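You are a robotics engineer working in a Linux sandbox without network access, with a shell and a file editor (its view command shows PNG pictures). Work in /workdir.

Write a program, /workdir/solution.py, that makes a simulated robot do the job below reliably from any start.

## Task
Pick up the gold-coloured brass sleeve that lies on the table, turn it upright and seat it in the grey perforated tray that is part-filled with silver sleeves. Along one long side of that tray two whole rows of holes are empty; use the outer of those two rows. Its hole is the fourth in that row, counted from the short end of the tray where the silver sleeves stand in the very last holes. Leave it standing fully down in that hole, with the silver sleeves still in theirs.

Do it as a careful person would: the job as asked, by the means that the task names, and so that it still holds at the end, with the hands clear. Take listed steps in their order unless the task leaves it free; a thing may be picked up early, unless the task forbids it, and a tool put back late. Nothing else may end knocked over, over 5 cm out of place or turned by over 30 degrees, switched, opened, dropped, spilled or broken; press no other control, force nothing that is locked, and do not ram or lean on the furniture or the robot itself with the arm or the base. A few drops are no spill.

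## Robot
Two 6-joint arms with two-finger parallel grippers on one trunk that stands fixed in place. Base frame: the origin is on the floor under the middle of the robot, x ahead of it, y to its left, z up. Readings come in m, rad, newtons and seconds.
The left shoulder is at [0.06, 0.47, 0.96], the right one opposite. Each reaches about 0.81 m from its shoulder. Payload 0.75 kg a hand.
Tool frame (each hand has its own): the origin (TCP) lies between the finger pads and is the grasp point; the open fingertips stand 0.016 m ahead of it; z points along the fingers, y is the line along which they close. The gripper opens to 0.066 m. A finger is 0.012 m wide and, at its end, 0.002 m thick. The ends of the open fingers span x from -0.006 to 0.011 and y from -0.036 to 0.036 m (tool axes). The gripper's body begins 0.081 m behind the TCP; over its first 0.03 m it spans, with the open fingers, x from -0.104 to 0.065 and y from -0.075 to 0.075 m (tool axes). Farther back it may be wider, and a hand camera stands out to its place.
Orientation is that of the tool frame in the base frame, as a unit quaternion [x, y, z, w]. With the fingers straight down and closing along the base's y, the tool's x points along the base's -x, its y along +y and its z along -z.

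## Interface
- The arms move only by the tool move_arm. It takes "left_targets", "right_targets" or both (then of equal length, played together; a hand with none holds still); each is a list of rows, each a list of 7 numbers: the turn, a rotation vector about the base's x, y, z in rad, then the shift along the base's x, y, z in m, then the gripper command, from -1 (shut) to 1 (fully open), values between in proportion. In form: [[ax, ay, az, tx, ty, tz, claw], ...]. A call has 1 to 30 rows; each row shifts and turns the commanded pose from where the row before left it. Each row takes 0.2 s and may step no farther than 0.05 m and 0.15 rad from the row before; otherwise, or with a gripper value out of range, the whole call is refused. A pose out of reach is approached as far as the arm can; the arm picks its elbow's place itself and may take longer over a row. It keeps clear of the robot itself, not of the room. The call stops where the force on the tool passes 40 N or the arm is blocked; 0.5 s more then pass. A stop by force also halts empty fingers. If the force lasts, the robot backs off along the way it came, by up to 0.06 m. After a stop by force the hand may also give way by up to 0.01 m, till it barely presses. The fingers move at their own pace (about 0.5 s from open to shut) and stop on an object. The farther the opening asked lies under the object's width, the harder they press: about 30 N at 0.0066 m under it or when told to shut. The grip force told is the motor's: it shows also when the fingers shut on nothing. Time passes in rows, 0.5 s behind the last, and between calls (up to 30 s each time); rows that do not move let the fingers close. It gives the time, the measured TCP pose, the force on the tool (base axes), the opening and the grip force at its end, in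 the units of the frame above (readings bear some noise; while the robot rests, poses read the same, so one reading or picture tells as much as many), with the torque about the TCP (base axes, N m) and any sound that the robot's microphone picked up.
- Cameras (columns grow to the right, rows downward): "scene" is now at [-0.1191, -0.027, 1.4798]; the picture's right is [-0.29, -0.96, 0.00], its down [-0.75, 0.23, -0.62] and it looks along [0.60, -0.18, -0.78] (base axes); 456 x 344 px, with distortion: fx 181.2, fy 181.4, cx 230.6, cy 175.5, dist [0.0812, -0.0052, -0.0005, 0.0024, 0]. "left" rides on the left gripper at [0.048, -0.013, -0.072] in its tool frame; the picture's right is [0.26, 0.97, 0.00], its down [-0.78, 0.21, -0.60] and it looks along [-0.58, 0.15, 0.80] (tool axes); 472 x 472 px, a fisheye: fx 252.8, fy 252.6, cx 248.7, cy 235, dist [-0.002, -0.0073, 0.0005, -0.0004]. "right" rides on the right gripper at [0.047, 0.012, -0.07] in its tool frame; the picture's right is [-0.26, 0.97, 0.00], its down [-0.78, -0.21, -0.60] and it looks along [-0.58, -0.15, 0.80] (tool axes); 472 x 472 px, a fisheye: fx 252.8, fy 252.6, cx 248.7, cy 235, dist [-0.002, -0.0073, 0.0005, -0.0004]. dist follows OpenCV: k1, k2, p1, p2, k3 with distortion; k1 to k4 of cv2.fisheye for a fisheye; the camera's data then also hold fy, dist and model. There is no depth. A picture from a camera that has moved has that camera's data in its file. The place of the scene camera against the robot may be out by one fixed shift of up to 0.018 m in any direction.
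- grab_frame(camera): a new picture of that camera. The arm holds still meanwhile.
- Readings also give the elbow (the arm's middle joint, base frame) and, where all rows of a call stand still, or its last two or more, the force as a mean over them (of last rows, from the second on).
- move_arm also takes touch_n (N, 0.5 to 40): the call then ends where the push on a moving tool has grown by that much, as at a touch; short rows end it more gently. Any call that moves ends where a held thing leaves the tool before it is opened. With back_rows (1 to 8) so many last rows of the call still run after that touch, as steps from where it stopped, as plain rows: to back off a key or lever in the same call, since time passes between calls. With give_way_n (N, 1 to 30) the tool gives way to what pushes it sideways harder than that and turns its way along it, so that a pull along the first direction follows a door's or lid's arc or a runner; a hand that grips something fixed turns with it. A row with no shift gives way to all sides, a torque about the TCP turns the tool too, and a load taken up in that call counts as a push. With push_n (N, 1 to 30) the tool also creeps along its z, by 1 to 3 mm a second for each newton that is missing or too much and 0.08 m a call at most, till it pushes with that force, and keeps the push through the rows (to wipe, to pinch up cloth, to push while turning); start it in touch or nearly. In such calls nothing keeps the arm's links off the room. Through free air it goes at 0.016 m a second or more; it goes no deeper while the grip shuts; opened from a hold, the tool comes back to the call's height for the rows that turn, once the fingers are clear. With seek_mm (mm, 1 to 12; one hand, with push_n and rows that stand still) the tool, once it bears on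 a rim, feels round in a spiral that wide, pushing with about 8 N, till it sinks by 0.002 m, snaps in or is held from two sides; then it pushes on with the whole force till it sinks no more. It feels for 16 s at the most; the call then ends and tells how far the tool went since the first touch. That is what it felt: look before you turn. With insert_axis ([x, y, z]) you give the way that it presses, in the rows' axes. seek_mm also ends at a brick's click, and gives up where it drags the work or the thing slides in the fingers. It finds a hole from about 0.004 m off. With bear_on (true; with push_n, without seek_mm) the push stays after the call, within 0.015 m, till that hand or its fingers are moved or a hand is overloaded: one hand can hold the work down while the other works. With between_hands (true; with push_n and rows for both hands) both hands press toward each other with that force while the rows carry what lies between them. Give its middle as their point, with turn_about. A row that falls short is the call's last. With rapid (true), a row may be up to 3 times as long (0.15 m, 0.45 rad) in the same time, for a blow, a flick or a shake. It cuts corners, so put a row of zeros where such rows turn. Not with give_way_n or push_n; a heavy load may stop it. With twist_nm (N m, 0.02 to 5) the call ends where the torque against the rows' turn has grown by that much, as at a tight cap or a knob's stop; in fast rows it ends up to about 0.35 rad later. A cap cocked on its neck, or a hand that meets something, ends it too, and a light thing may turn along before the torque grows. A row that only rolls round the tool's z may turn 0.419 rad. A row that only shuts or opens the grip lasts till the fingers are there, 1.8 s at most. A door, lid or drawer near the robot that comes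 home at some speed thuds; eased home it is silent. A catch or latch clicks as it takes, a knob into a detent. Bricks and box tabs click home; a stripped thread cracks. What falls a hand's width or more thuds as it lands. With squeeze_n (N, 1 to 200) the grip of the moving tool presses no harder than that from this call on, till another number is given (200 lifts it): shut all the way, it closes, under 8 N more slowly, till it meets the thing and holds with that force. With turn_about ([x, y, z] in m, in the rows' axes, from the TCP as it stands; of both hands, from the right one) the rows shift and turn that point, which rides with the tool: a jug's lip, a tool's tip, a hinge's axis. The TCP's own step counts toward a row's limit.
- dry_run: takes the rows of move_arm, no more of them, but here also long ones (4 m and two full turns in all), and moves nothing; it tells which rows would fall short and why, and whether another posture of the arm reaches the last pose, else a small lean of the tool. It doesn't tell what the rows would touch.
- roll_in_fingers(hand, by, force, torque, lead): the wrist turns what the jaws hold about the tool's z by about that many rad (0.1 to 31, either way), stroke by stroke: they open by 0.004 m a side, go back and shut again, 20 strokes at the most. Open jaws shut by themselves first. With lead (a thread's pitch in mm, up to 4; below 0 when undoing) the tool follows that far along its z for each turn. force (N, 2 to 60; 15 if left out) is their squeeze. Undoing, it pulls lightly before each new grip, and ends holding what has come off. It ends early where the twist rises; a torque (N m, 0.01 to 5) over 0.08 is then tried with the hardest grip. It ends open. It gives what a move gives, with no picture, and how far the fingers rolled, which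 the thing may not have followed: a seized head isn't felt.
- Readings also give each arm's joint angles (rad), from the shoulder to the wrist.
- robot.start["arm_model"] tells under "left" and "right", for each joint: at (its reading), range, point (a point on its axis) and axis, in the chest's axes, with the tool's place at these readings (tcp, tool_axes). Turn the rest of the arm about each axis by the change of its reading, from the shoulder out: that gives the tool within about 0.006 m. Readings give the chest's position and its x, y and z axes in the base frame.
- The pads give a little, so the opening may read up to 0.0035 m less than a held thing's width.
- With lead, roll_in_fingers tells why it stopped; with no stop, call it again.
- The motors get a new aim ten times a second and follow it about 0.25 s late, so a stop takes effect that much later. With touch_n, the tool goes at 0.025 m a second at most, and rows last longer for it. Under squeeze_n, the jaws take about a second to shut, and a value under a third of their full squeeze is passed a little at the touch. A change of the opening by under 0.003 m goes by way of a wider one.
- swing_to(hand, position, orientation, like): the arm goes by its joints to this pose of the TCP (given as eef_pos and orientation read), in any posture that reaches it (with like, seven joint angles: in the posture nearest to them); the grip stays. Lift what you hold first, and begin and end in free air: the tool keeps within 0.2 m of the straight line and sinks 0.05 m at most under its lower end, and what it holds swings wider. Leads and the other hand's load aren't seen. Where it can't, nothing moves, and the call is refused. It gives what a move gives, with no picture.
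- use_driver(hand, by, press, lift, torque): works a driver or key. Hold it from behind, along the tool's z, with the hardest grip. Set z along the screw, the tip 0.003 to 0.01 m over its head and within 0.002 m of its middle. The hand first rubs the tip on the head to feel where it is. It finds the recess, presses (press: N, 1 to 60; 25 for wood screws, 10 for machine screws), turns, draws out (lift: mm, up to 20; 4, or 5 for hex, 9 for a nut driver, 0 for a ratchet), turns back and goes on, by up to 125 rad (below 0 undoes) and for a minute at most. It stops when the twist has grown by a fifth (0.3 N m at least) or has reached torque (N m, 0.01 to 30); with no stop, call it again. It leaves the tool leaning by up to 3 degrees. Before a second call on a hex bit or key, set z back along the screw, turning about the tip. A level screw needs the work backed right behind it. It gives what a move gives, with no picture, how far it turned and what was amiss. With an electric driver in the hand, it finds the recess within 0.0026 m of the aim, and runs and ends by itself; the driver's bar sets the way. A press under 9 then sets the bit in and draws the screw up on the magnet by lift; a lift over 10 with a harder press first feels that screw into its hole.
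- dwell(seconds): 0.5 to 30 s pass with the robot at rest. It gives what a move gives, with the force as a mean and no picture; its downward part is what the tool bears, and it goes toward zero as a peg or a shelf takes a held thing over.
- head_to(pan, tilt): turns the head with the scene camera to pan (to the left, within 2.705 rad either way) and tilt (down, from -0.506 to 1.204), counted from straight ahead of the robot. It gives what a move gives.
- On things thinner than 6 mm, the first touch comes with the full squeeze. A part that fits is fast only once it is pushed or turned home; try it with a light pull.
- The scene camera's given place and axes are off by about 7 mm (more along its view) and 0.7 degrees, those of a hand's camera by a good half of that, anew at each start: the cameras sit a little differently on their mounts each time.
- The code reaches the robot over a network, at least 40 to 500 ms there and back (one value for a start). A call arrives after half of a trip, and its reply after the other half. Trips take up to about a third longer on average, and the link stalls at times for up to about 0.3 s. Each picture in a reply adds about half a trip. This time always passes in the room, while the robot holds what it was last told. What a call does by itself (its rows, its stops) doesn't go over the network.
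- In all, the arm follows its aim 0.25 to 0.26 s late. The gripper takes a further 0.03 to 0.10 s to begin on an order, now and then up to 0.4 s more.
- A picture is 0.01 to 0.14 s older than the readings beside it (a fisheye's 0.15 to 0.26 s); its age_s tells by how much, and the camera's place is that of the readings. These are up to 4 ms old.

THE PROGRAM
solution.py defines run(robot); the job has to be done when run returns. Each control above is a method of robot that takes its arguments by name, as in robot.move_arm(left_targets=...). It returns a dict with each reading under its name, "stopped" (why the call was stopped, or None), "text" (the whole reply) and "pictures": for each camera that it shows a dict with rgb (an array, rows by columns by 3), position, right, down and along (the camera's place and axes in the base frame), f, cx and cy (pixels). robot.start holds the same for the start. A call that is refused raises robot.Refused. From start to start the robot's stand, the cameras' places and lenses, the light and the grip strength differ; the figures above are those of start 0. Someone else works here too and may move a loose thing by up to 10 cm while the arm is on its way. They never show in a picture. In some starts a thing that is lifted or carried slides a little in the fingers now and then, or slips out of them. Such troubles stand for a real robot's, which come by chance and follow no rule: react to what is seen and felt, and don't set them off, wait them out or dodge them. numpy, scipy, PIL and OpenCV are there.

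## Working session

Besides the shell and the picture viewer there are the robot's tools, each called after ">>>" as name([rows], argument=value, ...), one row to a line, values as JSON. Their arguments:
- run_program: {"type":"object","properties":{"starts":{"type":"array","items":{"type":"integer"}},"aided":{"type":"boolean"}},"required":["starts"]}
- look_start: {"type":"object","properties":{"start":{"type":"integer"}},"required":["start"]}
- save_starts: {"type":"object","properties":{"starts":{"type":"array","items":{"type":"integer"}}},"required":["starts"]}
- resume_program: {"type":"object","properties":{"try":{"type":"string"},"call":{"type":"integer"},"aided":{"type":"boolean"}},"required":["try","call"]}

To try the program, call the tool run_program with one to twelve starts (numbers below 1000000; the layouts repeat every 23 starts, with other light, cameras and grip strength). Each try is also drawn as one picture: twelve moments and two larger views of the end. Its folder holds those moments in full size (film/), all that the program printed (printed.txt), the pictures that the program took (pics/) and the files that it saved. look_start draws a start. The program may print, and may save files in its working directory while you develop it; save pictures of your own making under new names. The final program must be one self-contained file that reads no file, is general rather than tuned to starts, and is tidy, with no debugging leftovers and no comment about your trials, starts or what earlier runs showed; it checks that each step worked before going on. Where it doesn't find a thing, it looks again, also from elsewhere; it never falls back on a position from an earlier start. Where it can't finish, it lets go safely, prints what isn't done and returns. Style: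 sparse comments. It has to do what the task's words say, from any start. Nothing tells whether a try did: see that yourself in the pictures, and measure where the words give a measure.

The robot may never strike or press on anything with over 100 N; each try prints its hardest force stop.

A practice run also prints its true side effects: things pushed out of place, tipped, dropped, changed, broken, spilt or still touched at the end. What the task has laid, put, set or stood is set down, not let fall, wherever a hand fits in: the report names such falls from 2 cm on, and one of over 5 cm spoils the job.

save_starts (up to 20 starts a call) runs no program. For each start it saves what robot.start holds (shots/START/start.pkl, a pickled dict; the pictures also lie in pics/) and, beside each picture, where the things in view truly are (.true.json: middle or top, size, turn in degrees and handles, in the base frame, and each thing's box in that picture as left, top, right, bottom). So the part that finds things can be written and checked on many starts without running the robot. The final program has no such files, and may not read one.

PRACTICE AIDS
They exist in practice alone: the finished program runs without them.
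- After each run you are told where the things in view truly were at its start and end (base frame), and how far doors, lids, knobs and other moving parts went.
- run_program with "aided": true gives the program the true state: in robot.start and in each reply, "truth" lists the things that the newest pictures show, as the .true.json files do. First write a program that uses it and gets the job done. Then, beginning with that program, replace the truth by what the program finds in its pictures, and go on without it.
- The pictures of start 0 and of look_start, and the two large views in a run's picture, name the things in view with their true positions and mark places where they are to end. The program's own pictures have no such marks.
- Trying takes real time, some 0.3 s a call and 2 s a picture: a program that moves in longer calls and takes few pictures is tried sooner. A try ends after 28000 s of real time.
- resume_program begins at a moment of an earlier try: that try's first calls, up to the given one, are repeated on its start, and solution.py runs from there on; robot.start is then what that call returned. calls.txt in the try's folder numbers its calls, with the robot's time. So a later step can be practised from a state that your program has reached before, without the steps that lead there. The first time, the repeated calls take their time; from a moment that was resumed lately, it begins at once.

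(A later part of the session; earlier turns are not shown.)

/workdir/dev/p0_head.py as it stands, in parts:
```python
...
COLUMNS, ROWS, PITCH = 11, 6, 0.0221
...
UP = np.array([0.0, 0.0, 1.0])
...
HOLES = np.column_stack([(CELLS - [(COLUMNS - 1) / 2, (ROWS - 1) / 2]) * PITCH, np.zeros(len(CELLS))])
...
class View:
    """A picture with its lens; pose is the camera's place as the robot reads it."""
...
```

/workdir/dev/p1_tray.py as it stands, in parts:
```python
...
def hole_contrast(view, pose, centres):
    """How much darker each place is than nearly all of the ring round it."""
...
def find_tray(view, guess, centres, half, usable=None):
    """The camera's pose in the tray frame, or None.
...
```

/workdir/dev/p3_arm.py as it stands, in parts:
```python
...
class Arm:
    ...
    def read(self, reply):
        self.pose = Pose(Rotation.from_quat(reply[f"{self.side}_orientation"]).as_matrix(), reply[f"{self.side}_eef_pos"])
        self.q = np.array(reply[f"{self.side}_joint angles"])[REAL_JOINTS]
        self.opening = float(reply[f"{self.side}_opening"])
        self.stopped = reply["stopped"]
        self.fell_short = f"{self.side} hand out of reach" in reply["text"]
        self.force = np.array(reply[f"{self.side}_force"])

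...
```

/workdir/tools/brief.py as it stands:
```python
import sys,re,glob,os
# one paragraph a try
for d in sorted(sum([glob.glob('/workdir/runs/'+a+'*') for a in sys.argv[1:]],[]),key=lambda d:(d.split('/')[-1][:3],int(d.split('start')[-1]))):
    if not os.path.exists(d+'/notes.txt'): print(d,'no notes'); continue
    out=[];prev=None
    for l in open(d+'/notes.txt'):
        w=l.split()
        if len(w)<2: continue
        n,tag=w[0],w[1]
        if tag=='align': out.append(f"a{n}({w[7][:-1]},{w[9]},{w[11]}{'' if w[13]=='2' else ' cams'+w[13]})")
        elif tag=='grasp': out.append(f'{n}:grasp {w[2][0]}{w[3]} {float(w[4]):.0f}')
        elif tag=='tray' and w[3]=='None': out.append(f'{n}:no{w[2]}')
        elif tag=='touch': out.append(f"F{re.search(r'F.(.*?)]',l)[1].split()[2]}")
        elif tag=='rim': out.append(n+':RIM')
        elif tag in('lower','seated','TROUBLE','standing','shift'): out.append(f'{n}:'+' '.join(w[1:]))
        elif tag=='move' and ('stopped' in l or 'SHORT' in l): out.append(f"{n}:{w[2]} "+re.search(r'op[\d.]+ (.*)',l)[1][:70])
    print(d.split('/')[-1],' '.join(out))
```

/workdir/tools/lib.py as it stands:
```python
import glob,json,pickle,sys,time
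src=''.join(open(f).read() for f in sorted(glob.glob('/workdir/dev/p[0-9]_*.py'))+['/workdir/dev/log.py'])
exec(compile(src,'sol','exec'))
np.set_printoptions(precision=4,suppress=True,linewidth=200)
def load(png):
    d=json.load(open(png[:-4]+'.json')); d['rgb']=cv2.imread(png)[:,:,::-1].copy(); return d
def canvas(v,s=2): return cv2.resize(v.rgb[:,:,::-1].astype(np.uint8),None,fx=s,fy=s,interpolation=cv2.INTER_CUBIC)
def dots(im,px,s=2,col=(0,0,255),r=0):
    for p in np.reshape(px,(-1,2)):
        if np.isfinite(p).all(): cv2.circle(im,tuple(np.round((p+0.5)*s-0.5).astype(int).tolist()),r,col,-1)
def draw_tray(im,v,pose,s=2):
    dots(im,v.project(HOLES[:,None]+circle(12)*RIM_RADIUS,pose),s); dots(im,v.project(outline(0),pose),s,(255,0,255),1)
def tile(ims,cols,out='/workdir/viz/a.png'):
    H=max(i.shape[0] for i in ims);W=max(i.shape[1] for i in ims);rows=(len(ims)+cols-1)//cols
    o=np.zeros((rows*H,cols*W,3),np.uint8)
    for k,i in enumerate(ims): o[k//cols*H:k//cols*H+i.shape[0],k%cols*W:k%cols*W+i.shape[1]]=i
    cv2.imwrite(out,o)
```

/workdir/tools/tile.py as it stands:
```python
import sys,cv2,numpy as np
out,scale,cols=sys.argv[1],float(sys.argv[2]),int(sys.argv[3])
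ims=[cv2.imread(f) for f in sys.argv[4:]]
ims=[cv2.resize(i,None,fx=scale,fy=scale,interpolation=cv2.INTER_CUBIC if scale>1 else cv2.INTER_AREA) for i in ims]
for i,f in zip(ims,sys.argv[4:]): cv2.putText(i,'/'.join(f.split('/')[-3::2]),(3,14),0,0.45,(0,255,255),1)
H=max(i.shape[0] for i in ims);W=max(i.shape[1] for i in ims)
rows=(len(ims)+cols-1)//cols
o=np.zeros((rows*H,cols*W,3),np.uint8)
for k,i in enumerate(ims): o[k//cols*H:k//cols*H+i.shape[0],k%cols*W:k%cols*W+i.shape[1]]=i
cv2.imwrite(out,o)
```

>>> run_program(starts=[2,3,4,5,6,7])

```text
start 2: the program ran to its end; ended at 146 s after 92 calls; force stops 0; side effects: none; picture: runs/011_start2/film.png
truly, at the start (base frame, m): brass sleeve middle [0.388, 0.149, 0.784], turned -90.0 degrees; front row tray hole top [0.365, -0.144, 0.782], turned -90.0 degrees; metal sleeve middle [0.409, -0.166, 0.814], turned 48.0 degrees; metal sleeve middle [0.409, -0.144, 0.814], turned 25.0 degrees; metal sleeve middle [0.431, -0.166, 0.814], turned -151.0 degrees; metal sleeve middle [0.409, -0.122, 0.814], turned 2.0 degrees; metal sleeve middle [0.431, -0.144, 0.814], turned -174.0 degrees; metal sleeve middle [0.431, -0.189, 0.814], turned -128.0 degrees; metal sleeve middle [0.409, -0.211, 0.814], turned 71.0 degrees; metal sleeve middle [0.431, -0.122, 0.814], turned 163.0 degrees; metal sleeve middle [0.409, -0.1, 0.814], turned -21.0 degrees; metal sleeve middle [0.453, -0.166, 0.814], turned 79.0 degrees; metal sleeve middle [0.453, -0.144, 0.814], turned 56.0 degrees; metal sleeve middle [0.431, -0.211, 0.814], turned -105.0 degrees; metal sleeve middle [0.453, -0.189, 0.814], turned 102.0 degrees; metal sleeve middle [0.453, -0.122, 0.814], turned 33.0 degrees
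truly, at the end (base frame, m): brass sleeve middle [0.365, -0.145, 0.814], turned 40.0 degrees; front row tray hole top [0.365, -0.144, 0.782], turned -90.0 degrees; metal sleeve middle [0.409, -0.211, 0.814], turned 71.0 degrees; metal sleeve middle [0.431, -0.211, 0.814], turned -105.0 degrees; metal sleeve middle [0.431, -0.189, 0.814], turned -128.0 degrees; metal sleeve middle [0.453, -0.211, 0.814], turned 125.0 degrees; metal sleeve middle [0.409, -0.166, 0.814], turned 48.0 degrees; metal sleeve middle [0.453, -0.189, 0.814], turned 102.0 degrees; metal sleeve middle [0.431, -0.167, 0.814], turned -151.0 degrees; metal sleeve middle [0.409, -0.144, 0.814], turned 25.0 degrees; metal sleeve middle [0.453, -0.166, 0.814], turned 79.0 degrees; metal sleeve middle [0.431, -0.144, 0.814], turned -174.0 degrees; metal sleeve middle [0.409, -0.122, 0.814], turned 2.0 degrees; metal sleeve middle [0.453, -0.144, 0.814], turned 56.0 degrees; metal sleeve middle [0.431, -0.122, 0.814], turned 163.0 degrees; metal sleeve middle [0.409, -0.1, 0.814], turned -21.0 degrees

start 3: the program ran to its end; ended at 130 s after 101 calls; force stops 0; side effects: none; picture: runs/011_start3/film.png
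truly, at the start (base frame, m): brass sleeve middle [0.438, 0.099, 0.784], turned -90.0 degrees; front row tray hole top [0.415, -0.194, 0.782], turned -90.0 degrees; metal sleeve middle [0.459, -0.217, 0.814], turned 48.0 degrees; metal sleeve middle [0.459, -0.194, 0.814], turned 25.0 degrees; metal sleeve middle [0.459, -0.172, 0.814], turned 2.0 degrees; metal sleeve middle [0.459, -0.261, 0.814], turned 71.0 degrees; metal sleeve middle [0.459, -0.15, 0.814], turned -21.0 degrees; metal sleeve middle [0.481, -0.217, 0.814], turned -151.0 degrees; metal sleeve middle [0.481, -0.194, 0.814], turned -174.0 degrees; metal sleeve middle [0.481, -0.239, 0.814], turned -128.0 degrees; metal sleeve middle [0.481, -0.172, 0.814], turned 163.0 degrees; metal sleeve middle [0.481, -0.261, 0.814], turned -105.0 degrees; metal sleeve middle [0.503, -0.217, 0.814], turned 79.0 degrees; metal sleeve middle [0.503, -0.194, 0.814], turned 56.0 degrees; metal sleeve middle [0.459, -0.106, 0.814], turned -67.0 degrees; metal sleeve middle [0.503, -0.239, 0.814], turned 102.0 degrees
truly, at the end (base frame, m): brass sleeve middle [0.415, -0.196, 0.814], turned 18.0 degrees; front row tray hole top [0.415, -0.194, 0.782], turned -90.0 degrees; metal sleeve middle [0.459, -0.261, 0.814], turned 71.0 degrees; metal sleeve middle [0.481, -0.261, 0.814], turned -105.0 degrees; metal sleeve middle [0.459, -0.217, 0.814], turned 48.0 degrees; metal sleeve middle [0.481, -0.239, 0.814], turned -128.0 degrees; metal sleeve middle [0.459, -0.194, 0.814], turned 25.0 degrees; metal sleeve middle [0.503, -0.261, 0.814], turned 125.0 degrees; metal sleeve middle [0.481, -0.217, 0.814], turned -151.0 degrees; metal sleeve middle [0.503, -0.239, 0.814], turned 102.0 degrees; metal sleeve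 middle [0.459, -0.172, 0.814], turned 2.0 degrees; metal sleeve middle [0.481, -0.194, 0.814], turned -174.0 degrees; metal sleeve middle [0.503, -0.217, 0.814], turned 79.0 degrees; metal sleeve middle [0.481, -0.172, 0.814], turned 163.0 degrees; metal sleeve middle [0.459, -0.15, 0.814], turned -21.0 degrees; metal sleeve middle [0.503, -0.194, 0.814], turned 56.0 degrees

start 4: the program ran to its end; ended at 134 s after 96 calls; force stops 0; side effects: none; picture: runs/011_start4/film.png
truly, at the start (base frame, m): brass sleeve middle [0.338, 0.149, 0.784], turned -90.0 degrees; front row tray hole top [0.315, -0.144, 0.782], turned -90.0 degrees; metal sleeve middle [0.359, -0.144, 0.814], turned 25.0 degrees; metal sleeve middle [0.359, -0.167, 0.814], turned 48.0 degrees; metal sleeve middle [0.359, -0.122, 0.814], turned 2.0 degrees; metal sleeve middle [0.381, -0.144, 0.814], turned -174.0 degrees; metal sleeve middle [0.359, -0.1, 0.814], turned -21.0 degrees; metal sleeve middle [0.381, -0.167, 0.814], turned -151.0 degrees; metal sleeve middle [0.381, -0.122, 0.814], turned 163.0 degrees; metal sleeve middle [0.359, -0.211, 0.814], turned 71.0 degrees; metal sleeve middle [0.381, -0.189, 0.814], turned -128.0 degrees; metal sleeve middle [0.359, -0.078, 0.814], turned -44.0 degrees; metal sleeve middle [0.403, -0.144, 0.814], turned 56.0 degrees; metal sleeve middle [0.403, -0.167, 0.814], turned 79.0 degrees; metal sleeve middle [0.381, -0.211, 0.814], turned -105.0 degrees; metal sleeve middle [0.403, -0.122, 0.814], turned 33.0 degrees
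truly, at the end (base frame, m): brass sleeve middle [0.338, 0.149, 0.784], turned -90.0 degrees; front row tray hole top [0.315, -0.144, 0.782], turned -90.0 degrees; metal sleeve middle [0.359, -0.167, 0.814], turned 48.0 degrees; metal sleeve middle [0.381, -0.167, 0.814], turned -151.0 degrees; metal sleeve middle [0.403, -0.189, 0.814], turned 102.0 degrees; metal sleeve middle [0.359, -0.144, 0.814], turned 25.0 degrees; metal sleeve middle [0.403, -0.167, 0.814], turned 79.0 degrees; metal sleeve middle [0.381, -0.144, 0.814], turned -174.0 degrees; metal sleeve middle [0.359, -0.122, 0.814], turned 2.0 degrees; metal sleeve middle [0.403, -0.144, 0.814], turned 56.0 degrees; metal sleeve middle [0.381, -0.122, 0.814], turned 163.0 degrees; metal sleeve middle [0.359, -0.1, 0.814], turned -21.0 degrees; part-filled sleeve tray middle [0.37, -0.1, 0.796], turned -90.0 degrees; metal sleeve middle [0.359, -0.078, 0.814], turned -44.0 degrees; metal sleeve middle [0.359, -0.056, 0.814], turned -67.0 degrees; metal sleeve middle [0.522, 0.212, 0.818], turned -90.0 degrees
truly, parts that move: start button slides from 0 (shut) to 4 (open) mm: -0 at the start, -0 to -0 on the way, -0 at the end; parts scale tare button slides from 0 (shut) to 2 (open) mm: -0 at the start, -0 to -0 on the way, -0 at the end
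Not done: the tray and its empty rows were not found

start 5: the program ran to its end; ended at 121 s after 84 calls; force stops 0; side effects: none; picture: runs/011_start5/film.png
truly, at the start (base frame, m): brass sleeve middle [0.388, 0.149, 0.784], turned -90.0 degrees; front row tray hole top [0.365, -0.144, 0.782], turned -90.0 degrees; metal sleeve middle [0.409, -0.167, 0.814], turned 48.0 degrees; metal sleeve middle [0.409, -0.144, 0.814], turned 25.0 degrees; metal sleeve middle [0.409, -0.122, 0.814], turned 2.0 degrees; metal sleeve middle [0.409, -0.211, 0.814], turned 71.0 degrees; metal sleeve middle [0.409, -0.1, 0.814], turned -21.0 degrees; metal sleeve middle [0.431, -0.034, 0.814], turned 94.0 degrees; metal sleeve middle [0.431, -0.167, 0.814], turned -151.0 degrees; metal sleeve middle [0.431, -0.144, 0.814], turned -174.0 degrees; metal sleeve middle [0.431, -0.189, 0.814], turned -128.0 degrees; metal sleeve middle [0.431, -0.122, 0.814], turned 163.0 degrees; metal sleeve middle [0.409, -0.078, 0.814], turned -44.0 degrees; metal sleeve middle [0.431, -0.211, 0.814], turned -105.0 degrees; metal sleeve middle [0.409, -0.056, 0.814], turned -67.0 degrees; metal sleeve middle [0.453, -0.167, 0.814], turned 79.0 degrees
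truly, at the end (base frame, m): brass sleeve middle [0.365, -0.145, 0.814], turned 31.0 degrees; front row tray hole top [0.365, -0.144, 0.782], turned -90.0 degrees; metal sleeve middle [0.409, -0.211, 0.814], turned 71.0 degrees; metal sleeve middle [0.431, -0.211, 0.814], turned -105.0 degrees; metal sleeve middle [0.431, -0.189, 0.814], turned -128.0 degrees; metal sleeve middle [0.453, -0.211, 0.814], turned 125.0 degrees; metal sleeve middle [0.409, -0.167, 0.814], turned 48.0 degrees; metal sleeve middle [0.453, -0.189, 0.814], turned 102.0 degrees; metal sleeve middle [0.431, -0.167, 0.814], turned -151.0 degrees; metal sleeve middle [0.409, -0.144, 0.814], turned 25.0 degrees; metal sleeve middle [0.453, -0.167, 0.814], turned 79.0 degrees; metal sleeve middle [0.431, -0.144, 0.814], turned -174.0 degrees; metal sleeve middle [0.409, -0.122, 0.814], turned 2.0 degrees; metal sleeve middle [0.453, -0.144, 0.814], turned 56.0 degrees; metal sleeve middle [0.431, -0.122, 0.814], turned 163.0 degrees; metal sleeve middle [0.409, -0.1, 0.814], turned -21.0 degrees

start 6: the program ran to its end; ended at 126 s after 106 calls; force stops 0; side effects: none; picture: runs/011_start6/film.png
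truly, at the start (base frame, m): brass sleeve middle [0.438, 0.099, 0.784], turned -90.0 degrees; front row tray hole top [0.415, -0.194, 0.782], turned -90.0 degrees; metal sleeve middle [0.459, -0.217, 0.814], turned 48.0 degrees; metal sleeve middle [0.459, -0.194, 0.814], turned 25.0 degrees; metal sleeve middle [0.459, -0.172, 0.814], turned 2.0 degrees; metal sleeve middle [0.459, -0.261, 0.814], turned 71.0 degrees; metal sleeve middle [0.459, -0.15, 0.814], turned -21.0 degrees; metal sleeve middle [0.481, -0.217, 0.814], turned -151.0 degrees; metal sleeve middle [0.481, -0.194, 0.814], turned -174.0 degrees; metal sleeve middle [0.481, -0.239, 0.814], turned -128.0 degrees; metal sleeve middle [0.481, -0.172, 0.814], turned 163.0 degrees; metal sleeve middle [0.459, -0.128, 0.814], turned -44.0 degrees; metal sleeve middle [0.481, -0.261, 0.814], turned -105.0 degrees; metal sleeve middle [0.503, -0.217, 0.814], turned 79.0 degrees; metal sleeve middle [0.503, -0.194, 0.814], turned 56.0 degrees; metal sleeve middle [0.481, -0.128, 0.814], turned 140.0 degrees
truly, at the end (base frame, m): brass sleeve middle [0.415, -0.196, 0.814], turned 11.0 degrees; front row tray hole top [0.415, -0.194, 0.782], turned -90.0 degrees; metal sleeve middle [0.459, -0.261, 0.814], turned 71.0 degrees; metal sleeve middle [0.481, -0.261, 0.814], turned -105.0 degrees; metal sleeve middle [0.459, -0.217, 0.814], turned 48.0 degrees; metal sleeve middle [0.481, -0.239, 0.814], turned -128.0 degrees; metal sleeve middle [0.459, -0.194, 0.814], turned 25.0 degrees; metal sleeve middle [0.481, -0.217, 0.814], turned -151.0 degrees; metal sleeve middle [0.503, -0.261, 0.814], turned 125.0 degrees; metal sleeve middle [0.503, -0.239, 0.814], turned 102.0 degrees; metal sleeve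 middle [0.459, -0.172, 0.814], turned 2.0 degrees; metal sleeve middle [0.481, -0.194, 0.814], turned -174.0 degrees; metal sleeve middle [0.503, -0.217, 0.814], turned 79.0 degrees; metal sleeve middle [0.481, -0.172, 0.814], turned 163.0 degrees; metal sleeve middle [0.459, -0.15, 0.814], turned -21.0 degrees; metal sleeve middle [0.503, -0.194, 0.814], turned 56.0 degrees

start 7: the program ran to its end; ended at 112 s after 100 calls; force stops 0; side effects: none; picture: runs/011_start7/film.png
truly, at the start (base frame, m): brass sleeve middle [0.338, 0.149, 0.784], turned -90.0 degrees; front row tray hole top [0.315, -0.144, 0.782], turned -90.0 degrees; metal sleeve middle [0.359, -0.144, 0.814], turned 25.0 degrees; metal sleeve middle [0.359, -0.167, 0.814], turned 48.0 degrees; metal sleeve middle [0.359, -0.122, 0.814], turned 2.0 degrees; metal sleeve middle [0.381, -0.144, 0.814], turned -174.0 degrees; metal sleeve middle [0.381, -0.167, 0.814], turned -151.0 degrees; metal sleeve middle [0.359, -0.1, 0.814], turned -21.0 degrees; metal sleeve middle [0.381, -0.122, 0.814], turned 163.0 degrees; metal sleeve middle [0.381, -0.189, 0.814], turned -128.0 degrees; metal sleeve middle [0.359, -0.211, 0.814], turned 71.0 degrees; metal sleeve middle [0.359, -0.078, 0.814], turned -44.0 degrees; metal sleeve middle [0.403, -0.144, 0.814], turned 56.0 degrees; metal sleeve middle [0.403, -0.167, 0.814], turned 79.0 degrees; metal sleeve middle [0.381, -0.211, 0.814], turned -105.0 degrees; metal sleeve middle [0.403, -0.122, 0.814], turned 33.0 degrees
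truly, at the end (base frame, m): brass sleeve middle [0.314, -0.145, 0.814], turned -20.0 degrees; front row tray hole top [0.315, -0.144, 0.782], turned -90.0 degrees; metal sleeve middle [0.359, -0.211, 0.814], turned 71.0 degrees; metal sleeve middle [0.381, -0.211, 0.814], turned -105.0 degrees; metal sleeve middle [0.381, -0.189, 0.814], turned -128.0 degrees; metal sleeve middle [0.359, -0.167, 0.814], turned 48.0 degrees; metal sleeve middle [0.403, -0.189, 0.814], turned 102.0 degrees; metal sleeve middle [0.381, -0.167, 0.814], turned -151.0 degrees; metal sleeve middle [0.403, -0.167, 0.814], turned 79.0 degrees; metal sleeve middle [0.359, -0.144, 0.814], turned 25.0 degrees; metal sleeve middle [0.381, -0.144, 0.814], turned -174.0 degrees; metal sleeve middle [0.403, -0.144, 0.814], turned 56.0 degrees; metal sleeve middle [0.359, -0.122, 0.814], turned 2.0 degrees; metal sleeve middle [0.381, -0.122, 0.814], turned 163.0 degrees; metal sleeve middle [0.403, -0.122, 0.814], turned 33.0 degrees; metal sleeve middle [0.359, -0.1, 0.814], turned -21.0 degrees
```

```bash
cd /workdir; python tools/brief.py 011 | cut -c1-520; grep -E 'tray|hole' runs/011_start4/notes.txt | head -8 | cut -c1-200; python tools/tile.py viz/a.png 1 3 $(ls runs/011_start4/pics/*_right.png | sed -n '3,5p')
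```

```text
011_start2 5:grasp l1 30 F19.5 a43(31.8,10.96,3.7) a49(18.7,1.37,1.9) a55(7.9,1.12,1.2) a67(-8.3,1.12,0.6) 69:lower False [16.1] 71:nol 80:lower True [32.0] 88:seated [1.3 0.8 -1.0 -0.1 -0.2 -1.0] 2
011_start3 5:grasp l1 30 F10.4 40:nol 42:nol a42(32.9,4.26,2.1) a48(11.8,1.29,0.6) a54(8.3,2.18,0.7) a60(5.6,1.52,1.1) a71(-8.0,0.51,1.5) 75:lower False [15.4] 89:lower True [31.4] 97:seated [2.3 0.7 -1.2 -0.9 0.1 -1.1] 2
011_start4 18:nor 65:nol 68:nol 92:nor
011_start5 5:grasp l1 30 F13.5 a37(39.6,15.66,3.8) a44(21.6,0.28,1.0) a50(6.8,0.42,0.6) a59(-7.2,0.72,0.7) 62:lower False [16.6] 73:lower True [32.8] 80:seated [1.7 0.8 -1.0 0.0 -0.4 -1.0] 2
011_start6 5:grasp l1 30 F11.9 a46(32.8,11.76,1.4) a52(16.3,1.03,2.0) a58(3.9,1.71,0.5) a75(-7.2,1.21,1.2) 78:lower False [15.3] 80:nol 88:l SHORT : row 1 (row 1: the arm can't take that pose from this posture;  95:lower True [33.1] 102:seated [1.7 0.8 -0.4 0.2 -0.2 -0.4] 2
011_start7 7:grasp l1 22 F9.9 a48(29.4,11.53,4.9) a53(20.8,2.32,2.3) a59(8.6,1.02,0.2) a62(7.7,0.31,0.8) 74:nol a74(-7.5,1.69,3.1) 77:lower False [15.5] 79:nol 87:lower True [31.1] 94:nol 95:seated [0.7 0.2 -0.6 -0.5 -1.4 -0.5] 1
3 tray r cam[1.2 -101.8 225.9] d[2.4 -1.1 -1.2] r[-0.6 0.2 -0.5] rim[40. 0.47 0.34] opt[3.34 0.99 1.43 0.42 1.16 -0.03]
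5 tray r cam[-2.2 -41.3 242.4] d[-4.2 0.4 1.6] r[1. -0.5 0.3] rim[44. 0.58 0.29] opt[3.47 0.97 1.73 0.45 1.34 0.1]
7 tray r cam[5.2 -129.2 181.3] d[7.2 0.3 -1.7] r[-1.5 0.6 -0.7] rim[38. 0.26 0.31] opt[3.24 0.87 1.36 0.08 1.16 0.19]
9 tray r cam[-7.5 3.1 224.1] d[-10.8 4.3 6.4] r[0.8 -1. 0.9] rim[43. 0.52 0.31] opt[3.38 0.97 1.52 0.47 1.15 0.16]
12 tray r cam[6.4 100.1 214.3] d[6.7 1.0 3.1] r[0.9 -2.7 -5.3] rim[36. 0.45 0.34] opt[3.3 1. 1.36 0.39 1.25 0.43]
14 tray r cam[4.8 42.1 241.7] d[3.8 -0.2 1.4] r[-0.8 0.4 0.4] rim[44. 0.55 0.29] opt[3.4 0.99 1.46 0.37 1.17 -0.14]
16 tray r cam[6.1 130.3 179.7] d[-6.6 1.0 -2.8] r[1.3 -0.6 -0.6] rim[39. 0.24 0.31] opt[3.27 0.97 1.27 0.3 1.12 -0.12]
18 tray r None rim[] opt[]
```

View /workdir/viz/a.png

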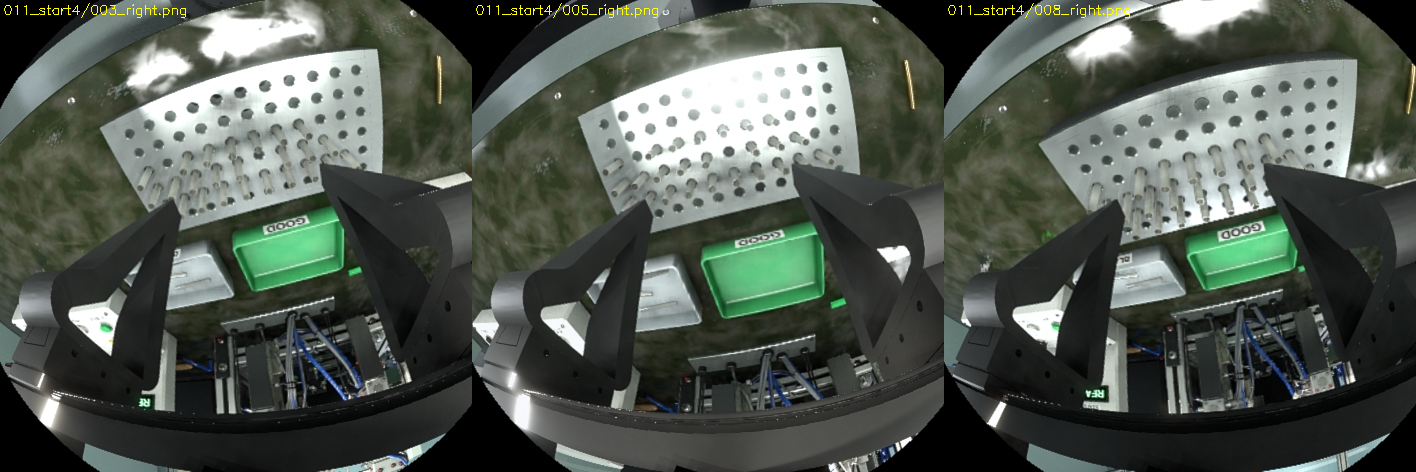

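```bash
cd /workdir; cat > /tmp/a.py <<'E'
exec(open('/workdir/tools/lib.py').read())
log=pickle.load(open('runs/011_start4/log.pkl','rb'))
for n in (3,5,9):
    v=View(log[n][2]['pictures']['right'])
    pose=find_tray(v,v.pose,v.pose.p+[0.1,0,0]-np.outer([0.2,0.24],UP),0.3)
    c=hole_contrast(v,pose,HOLES).reshape(ROWS,COLUMNS)
    if pose.R[1,2]<0: c=c[::-1,::-1]
    print(n,0.4*np.nanpercentile(c,80)); print(np.round(c*10).astype(int))
E
python /tmp/a.py; grep -E '^(8[5-9]|9[0-5]) ' runs/011_start6/notes.txt | cut -c1-250
```

```text
3 0.27427027
[[ 7  6  7  6  7  7  5  8  7  4  6]
 [ 7  6  7  7  6  4  6  6  6  5  6]
 [ 7  7  7  2  2  1  1  0  1  5  0]
 [ 8  7  1  1  1  8  2  2  1 -1  0]
 [ 8  0  0  1  0  1  0  1  0  0 -4]
 [-3 -1  0  8  2  2  2  7  8  6  0]]
5 0.22739659
[[ 7  4  2  1  0  0  1  4  4  6  6]
 [ 7  4  3  2  1  1  3  5  5  4  5]
 [ 6  6  4  2  2  2  3  3  3  4 -1]
 [ 6  6  4  4  3  7  1  2  3 -1 -3]
 [ 6  0 -1  3  1 -1 -1  2  1  0 -7]
 [-1 -2  0 10 10  8  6  7  7  7  0]]
9 0.25681153
[[ 9  7  5  4  3  3  4  6  7  6  7]
 [ 8  5  3  2  0  0  2  4  6  6  7]
 [ 7  4  2  0  0  0  0  2  3  4  0]
 [ 6  5  1  1  0  1  1  3  3 -2 -3]
 [ 6  1 -2  3  3  2  4  2  2 -7 -4]
 [-1 -3  0 11  9  8  7  8  7 -1  0]]
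85 move l p[405.8 -182.1 854.1] q[1.09 1.02 0.99 -0.79 0.03 0.81] lead[6 -15 -20 -119 14 118] sl[0. -0.5 1. 1. -1. -1.] F[0.4 -7. -8.3] op0.0061
86 move l p[405.4 -181.9 853.0] q[1.09 1.02 1. -0.77 0.02 0.79] lead[9 -15 -23 -135 19 135] sl[1. -0.5 1. 1. -1. -1.] F[-0.1 -13.4 -11.9] op0.0061
87 move l p[405.0 -181.1 851.7] q[1.09 1.02 1. -0.77 0.01 0.79] lead[9 -15 -23 -135 21 140] sl[1. -0.5 0.9 1. -0.5 -1.] F[-1.3 -13.2 -12.1] op0.0061
88 move l p[405.0 -180.9 851.5] q[1.09 1.01 1. -0.76 0.01 0.79] lead[9 -15 -23 -135 21 140] sl[1. -0.5 1. 1. -1. -1.] F[-0.7 -11.4 -9.9] op0.0061 SHORT : row 1 (row 1: the arm can't take that pose from this posture; short by 0.01 m and 0.017 rad) rig
89 move l p[406.1 -181.9 853.6] q[1.08 1.02 1.01 -0.79 -0.04 0.8] lead[6 8 -28 -107 22 120] sl[-1. 1. 1. -1. -1. 1.] F[-1.5 -1.4 3.1] op0.0061
90 move l p[407.1 -181.2 852.8] q[1.07 1.02 1.01 -0.82 -0.05 0.84] lead[9 12 -30 -66 27 75] sl[0.5 1. 0.7 -1. -1. 1.] F[-1.5 -2.1 1.9] op0.0061
91 move l p[406.1 -181.3 849.0] q[1.07 1.02 1.01 -0.84 -0.05 0.84] lead[9 12 -30 -39 25 45] sl[0.5 1. 0.7 -1. -1. -1.] F[-0.5 5.1 7.9] op0.0061
92 move l p[406.5 -180.9 846.3] q[1.07 1.03 1.01 -0.82 -0.06 0.83] lead[11 12 -30 96 23 -88] sl[1. 1. 0.7 1. -1. -1.] F[0.5 10.2 11.5] op0.0061
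93 move l p[406.6 -181.1 843.2] q[1.07 1.04 1.01 -0.75 -0.07 0.76] lead[13 12 -30 160 20 -152] sl[1. 1. 0.7 1. -1. -1.] F[-0.4 9.7 11.6] op0.0061
94 move l p[407.0 -181.2 840.6] q[1.07 1.04 1.01 -0.66 -0.08 0.66] lead[13 14 -28 157 18 -146] sl[1. 1. 1. 1. -1. -1.] F[-0.3 5.1 7.4] op0.0061
95 move l p[407.3 -181.5 840.2] q[1.07 1.04 1.01 -0.57 -0.08 0.58] lead[14 17 -28 182 19 -174] sl[1. 1. 1. 1. -0.7 -1.] F[0.2 16.2 13.1] op0.0061
95 lower True [33.1]
```

```bash
cd /workdir && ls && wc -l dev/*.py && cat tools/build.sh && cat dev/p0_head.py dev/p1_tray.py
```

```text
dev
pics
runs
shots
solution.py
start0
tools
viz
   68 dev/base.py
   24 dev/e1.py
   42 dev/e2.py
   27 dev/e3.py
   22 dev/e4.py
   28 dev/log.py
  107 dev/old_p3.py
  151 dev/p0_head.py
  178 dev/p1_tray.py
  192 dev/p2_sleeve.py
  198 dev/p3_arm.py
  408 dev/p4_job.py
 1445 total
#!/bin/bash
cd /workdir
if [ "$1" = final ]; then cat dev/p[0-9]_*.py | grep -v '#dbg$' > solution.py; else cat dev/p[0-9]_*.py dev/log.py > solution.py; fi
python -m py_compile solution.py && wc -l solution.py; rm -rf __pycache__
"""Stand the brass sleeve in the fourth hole of the tray's outer empty row."""
import itertools

import cv2
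import numpy as np
from scipy import ndimage
from scipy.optimize import least_squares
from scipy.spatial import cKDTree
from scipy.spatial.transform import Rotation

SLEEVE_LENGTH, SLEEVE_RADIUS = 0.065, 0.004
COLUMNS, ROWS, PITCH = 11, 6, 0.0221
BORE_RADIUS, RIM_RADIUS, CHAMFER, HOLE_DEPTH = 0.0048, 0.0058, 0.001, 0.031
TRAY_SIZE = np.array([0.274, 0.150, 0.033])
GOAL_NUMBER = 4
UP = np.array([0.0, 0.0, 1.0])

# Tray frame: origin in the middle of the top face, x along the rows, z up.
CELLS = np.array([(i, j) for j in range(ROWS) for i in range(COLUMNS)])
HOLES = np.column_stack([(CELLS - [(COLUMNS - 1) / 2, (ROWS - 1) / 2]) * PITCH, np.zeros(len(CELLS))])


# ---------------------------------------------------------------- geometry

def unit(v):
    v = np.asarray(v, float)
    return v / np.linalg.norm(v, axis=-1, keepdims=True)


def rot(v):
    return Rotation.from_rotvec(v).as_matrix()


def rotvec(R):
    return Rotation.from_matrix(R).as_rotvec()


def level(heading):
    return np.array([np.cos(heading), np.sin(heading), 0.0])


def heading_of(v):
    return np.arctan2(v[1], v[0])


def wrapped(angle):
    return (angle + np.pi) % (2 * np.pi) - np.pi


def turn_between(a, b):
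    """The shortest rotation from direction a to direction b."""
    axis = np.cross(a, b)
    return rot(axis * np.arctan2(np.linalg.norm(axis), a @ b) / (np.linalg.norm(axis) + 1e-12))


class Pose:
    def __init__(self, R=np.eye(3), p=np.zeros(3)):
        self.R, self.p = np.array(R, float), np.array(p, float)

    def __matmul__(self, other):
        return Pose(self.R @ other.R, self(other.p))

    def __call__(self, points):
        return np.asarray(points) @ self.R.T + self.p

    def inv(self):
        return Pose(self.R.T, -self.p @ self.R)

    def shifted(self, shift):
        return Pose(self.R, self.p + shift)

    def nudged(self, x):
        return Pose(rot(x[3:6]) @ self.R, self.p + x[:3])


class View:
    """A picture with its lens; pose is the camera's place as the robot reads it."""

    def __init__(self, picture):
        self.rgb = np.asarray(picture["rgb"], np.float32)
        self.grey = np.log(self.rgb.mean(2) + 10)
        self.gold = gold_map(self)
        axes = np.column_stack([picture["right"], picture["down"], picture["along"]])
        self.pose = Pose(Rotation.from_matrix(axes).as_matrix(), picture["position"])
        self.f = np.array([picture["f"], picture.get("fy", picture["f"])])
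        self.c = np.array([picture["cx"], picture["cy"]])
        self.fisheye = picture.get("model") == "fisheye"
        self.k = np.zeros(5)
        self.k[:len(picture.get("dist", []))] = picture.get("dist", [])

    def _bend(self, a):
        k, s = self.k, a * a
        return a * (1 + s * (k[0] + s * (k[1] + s * (k[2] + s * k[3]))))

    def _distort(self, xy):
        k1, k2, p1, p2, k3 = self.k
        x, y = xy[..., 0], xy[..., 1]
        s = np.minimum(x * x + y * y, 5.0)
        g = 1 + s * (k1 + s * (k2 + s * k3))
        return np.stack([x * g + 2 * p1 * x * y + p2 * (s + 2 * x * x),
                         y * g + 2 * p2 * x * y + p1 * (s + 2 * y * y)], -1)

    def project(self, points, pose):
        c = (points - pose.p) @ pose.R
        if not self.fisheye:
            return self._distort(c[..., :2] / np.maximum(c[..., 2:], 1e-6)) * self.f + self.c
        r = np.hypot(c[..., 0], c[..., 1]) + 1e-12
        angle = np.minimum(np.arctan2(r, c[..., 2]), 1.6)
        return c[..., :2] * (self._bend(angle) / r)[..., None] * self.f + self.c

    def rays(self, pixels, pose):
        seen = (np.asarray(pixels, float) - self.c) / self.f
        if self.fisheye:
            r = np.linalg.norm(seen, axis=-1, keepdims=True) + 1e-12
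            angle = r
            for _ in range(6):
                angle = angle + r - self._bend(angle)
            return np.concatenate([seen / r * np.sin(angle), np.cos(angle)], -1) @ pose.R.T
        xy = seen
        for _ in range(20):
            xy = xy + 0.7 * (seen - self._distort(xy))
        return unit(np.concatenate([xy, np.ones_like(xy[..., :1])], -1)) @ pose.R.T

    def on_plane(self, pixels, pose, z):
        d = self.rays(pixels, pose)
        return pose.p + d * (z - pose.p[2]) / np.minimum(d[..., 2:], -1e-3)

    def inside(self, pixels):
        size = np.array(self.grey.shape[::-1])
        ok = ((pixels > 2) & (pixels < size - 3)).all(-1)
        return ok & (np.linalg.norm((pixels - self.c) / self.f, axis=-1) < 1.02) if self.fisheye else ok

    def sample(self, image, pixels):
        """Bilinear values at the pixels, NaN outside the picture."""
        at = [pixels[..., 1], pixels[..., 0]]
        planes = [image] if image.ndim == 2 else np.moveaxis(image, 2, 0)
        values = np.stack([ndimage.map_coordinates(p, at, order=1, mode="nearest") for p in planes], -1)
        values[~self.inside(pixels)] = np.nan
        return values[..., 0] if image.ndim == 2 else values


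def plane_grid(centre, half, step):
    ticks = np.arange(-half, half, step)
    x, y = np.meshgrid(ticks, ticks)
    return np.stack([x, y, np.zeros_like(x)], -1) + centre


def circle(count):
    a = np.arange(count) * 2 * np.pi / count
    return np.column_stack([np.cos(a), np.sin(a), np.zeros(count)])


# ---------------------------------------------------------------- the tray

def hole_contrast(view, pose, centres):
    """How much darker each place is than nearly all of the ring round it."""
    core = np.vstack([circle(8) * 0.6, circle(4) * 0.3]) * BORE_RADIUS - UP * CHAMFER / 2
    ring = circle(16) * 1.35 * RIM_RADIUS
    inner = view.sample(view.grey, view.project(centres[:, None] + core, pose))
    outer = view.sample(view.grey, view.project(centres[:, None] + ring, pose))
    return np.percentile(outer, 20, axis=1) - np.percentile(inner, 70, axis=1)


def dark_spots(view, pose, centre, half):
    """Hole-sized dark spots on the level plane through centre."""
    grid = plane_grid(centre, half, 0.001)
    flat = np.nan_to_num(view.sample(view.grey, view.project(grid, pose)), nan=3.0)
    response = cv2.GaussianBlur(flat, (0, 0), 5.0) - cv2.GaussianBlur(flat, (0, 0), 3.0)
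    spots = grid[(response == ndimage.maximum_filter(response, 9)) & (response > 0.02)]
    return spots[hole_contrast(view, pose, spots) > 0.12] if len(spots) else spots


def grow_lattice(xy):
    """The largest square lattice of about the tray's pitch: spot numbers and their cells."""
    tree = cKDTree(xy)
    best, taken = {}, set()
    for seed in np.argsort(tree.query(xy, 6)[0].sum(1)):
        if seed in taken:
            continue
        near = [n for n in tree.query(xy[seed], 5)[1][1:] if 0.7 < np.linalg.norm(xy[n] - xy[seed]) / PITCH < 1.3]
        pairs = [(a, b) for a in near for b in near
                 if np.linalg.det(unit([xy[a] - xy[seed], xy[b] - xy[seed]])) > 0.95]
        if not pairs:
            continue
        cells = {(0, 0): seed, (1, 0): pairs[0][0], (0, 1): pairs[0][1]}
        for _ in range(14):
            ij, at = np.array(list(cells), float), xy[list(cells.values())]
            steps = [(1, 0), (-1, 0), (0, 1), (0, -1)]
            steps += [(2 * a, 2 * b) for a, b in steps] if len(cells) >= 10 else []
            border = {(i + a, j + b) for i, j in cells for a, b in steps} - set(cells)
            count = len(cells)
            for cell in sorted(border):
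                w = 1 / (1 + ((ij - cell) ** 2).sum(1, keepdims=True))
                guess = np.linalg.lstsq(np.c_[ij - cell, np.ones(len(ij))] * w, at * w, rcond=None)[0][2]
                miss, n = tree.query(guess)
                if miss < 0.17 * PITCH and n not in cells.values():
                    cells[cell] = n
            if len(cells) == count:
                break
        if len(cells) >= 8:
            taken |= set(cells.values())
        if len(cells) > len(best):
            best = cells
    return list(best.values()), np.array(list(best), float)


def outline(margin):
    """Points along the top face's four sides, margin outside them."""
    t = np.linspace(-0.9, 0.9, 30)
    a, b = TRAY_SIZE[:2] / 2
    sides = [np.c_[t * a, 0 * t + s * (b + margin), 0 * t] for s in (-1, 1)]
    sides += [np.c_[0 * t + s * (a + margin), t * b, 0 * t] for s in (-1, 1)]
    return np.array(sides)


def tray_evidence(view, pose):
    """Bright-to-dark steps along the outline, for the long sides and for the short ends."""
    inner, outer = (view.sample(view.grey, view.project(outline(m), pose)) for m in (-0.004, 0.005))
    step = np.nan_to_num(np.clip(inner - outer, -0.5, 0.5)) * 2
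    return step.mean(1)


def fit_rims(view, pose, usable=True):
    """Refine the camera's pose in the tray frame on the edges of the open holes.

    The dark of a hole ends at the bore on the far side and at the chamfer's rim on the near side.
    """
    spokes, step = circle(24), 0.0002
    radii = np.arange(0.0015, 0.009, step)
    for _ in range(3):
        holes = HOLES[(hole_contrast(view, pose, HOLES) > 0.15) & usable]
        if len(holes) < 5:
            return None
        lines = holes[:, None, None] + spokes[None, :, None] * radii[:, None]
        values = np.exp(view.sample(view.grey, view.project(lines, pose)))
        plate = np.median(values[..., -6:], axis=-1, keepdims=True)
        dark = np.median(values[..., :5], axis=(1, 2), keepdims=True)
        share = np.nan_to_num((values - dark) / np.maximum(plate - dark, 1.0), nan=9.0)
        good = (share.max(-1) < 1.3) & (share[..., 0] < 0.5) & (plate > 1.15 * dark)[..., 0]
        good &= np.ptp(share[..., -6:], axis=-1) < 0.35
        if good.sum() < 40:
            return None
        share = share[good]
        k, each = np.argmax(share > 0.5, -1), np.arange(len(share))
        radius = radii[k] - step * (share[each, k] - 0.5) / (share[each, k] - share[each, k - 1] + 1e-9)
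        centres = np.broadcast_to(holes[:, None], good.shape + (3,))[good]
        outward = np.broadcast_to(spokes, good.shape + (3,))[good]
        points = centres + outward * radius[:, None]
        pixels = view.project(points, pose)
        tangent = unit(view.project(points + 1e-4 * np.cross(UP, outward), pose) - pixels)
        radial = (view.project(points + 1e-4 * outward, pose) - pixels) / 1e-4
        scale = np.abs(tangent[:, 0] * radial[:, 1] - tangent[:, 1] * radial[:, 0])
        rays = view.rays(pixels, Pose())

        def misses(x):
            camera = pose.nudged(x)
            d = rays @ camera.R.T
            top, bore = (np.linalg.norm((camera.p + d * (z - camera.p[2]) / d[:, 2:] - centres)[:, :2], axis=1)
                         for z in (0.0, -CHAMFER))
            return np.maximum(top - RIM_RADIUS, bore - BORE_RADIUS) * scale - x[6]

        fit = least_squares(misses, np.zeros(7), loss="cauchy", f_scale=0.35, x_scale="jac", max_nfev=15)
        pose = pose.nudged(fit.x)
    view.rim = (len(holes), fit.x[6], np.median(np.abs(fit.fun)))  #dbg
    return pose if np.median(np.abs(fit.fun)) < 0.6 else None


def lattice_pose(view, guess, centre, half):
    """The camera's pose in a frame laid on the lattice of holes, and the lattice's points."""
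    spots = dark_spots(view, guess, centre, half)
    if len(spots) < 8:
        return None, []
    numbers, cells = grow_lattice(spots[:, :2])
    if len(numbers) < 8:
        return None, []
    points = np.c_[cells * PITCH, np.zeros(len(cells))]
    spots = spots[numbers]
    pixels = view.project(spots, guess)
    a, b = [(p - p.mean(0))[:, :2] @ [1, 1j] for p in (spots, points)]
    ratio = np.vdot(a, b) / np.vdot(a, a)
    turn = rot(UP * np.angle(ratio))
    pose = Pose(turn @ guess.R, points.mean(0) + abs(ratio) * turn @ (guess.p - spots.mean(0)))
    fit = least_squares(lambda x: np.r_[(view.project(points, pose.nudged(x)) - pixels).ravel(), x[3:5] / 0.1],
                        np.zeros(6), loss="soft_l1", x_scale="jac")
    return pose.nudged(fit.x), points


def find_tray(view, guess, centres, half, usable=None):
    """The camera's pose in the tray frame, or None.

    guess is its rough pose in an upright frame, centres are the places to search round. With usable
    (which holes are empty) that frame is roughly the tray's, and this settles the half turn.
    """
    pose, points = max((lattice_pose(view, guess, c, half) for c in centres), key=lambda found: len(found[1]))
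    if pose is None:
        return None
    anchor = points[np.argmin(np.linalg.norm(points - np.median(points, axis=0), axis=1))]
    turns = [rot(UP * np.pi / 2 * n) for n in range(4)]
    turns.sort(key=lambda turn: -np.trace(turn @ pose.R @ guess.R.T))
    options = []
    for turn in turns[:2 if usable is None else 1]:
        for hole in HOLES:
            frame = Pose(turn, hole - turn @ anchor)
            stray = (np.abs(frame(points)[:, :2]) > HOLES.max(0)[:2] + 0.001).any(1).sum()
            if stray <= 0.25 * len(points):
                sides = tray_evidence(view, frame @ pose)
                options.append((sides.sum() - 0.05 * stray, min(sides[:2].max(), sides[2:].max()), frame @ pose))
    options.sort(key=lambda option: -option[0])
    view.options = [o[:2] for o in options[:3]]  #dbg
    if not options or options[0][1] < 0.15 or (len(options) > 1 and options[0][0] - options[1][0] < 0.2):
        return None
    return fit_rims(view, options[0][2], True if usable is None else usable)


def read_tray(contrast):
    """From the holes' contrasts: whether the frame needs a half turn, and the goal's number; None if unclear."""
    empty = (np.nan_to_num(contrast) > 0.4 * np.nanpercentile(contrast, 80)).reshape(ROWS, COLUMNS)
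    sides = empty[:2].sum(), empty[-2:].sum()
    if max(sides) < 2 * COLUMNS - 2 or abs(sides[0] - sides[1]) < 4:
        return None
    half_turn = sides[1] > sides[0]
    if half_turn:
        empty = empty[::-1, ::-1]
    first, last = empty[2:, 0].sum(), empty[2:, -1].sum()
    if max(first, last) < ROWS - 2 or abs(first - last) < 2:
        return None
    goal = GOAL_NUMBER - 1 if first < last else COLUMNS - GOAL_NUMBER
    return (half_turn, goal, empty.ravel()) if empty[0, goal] else None
```

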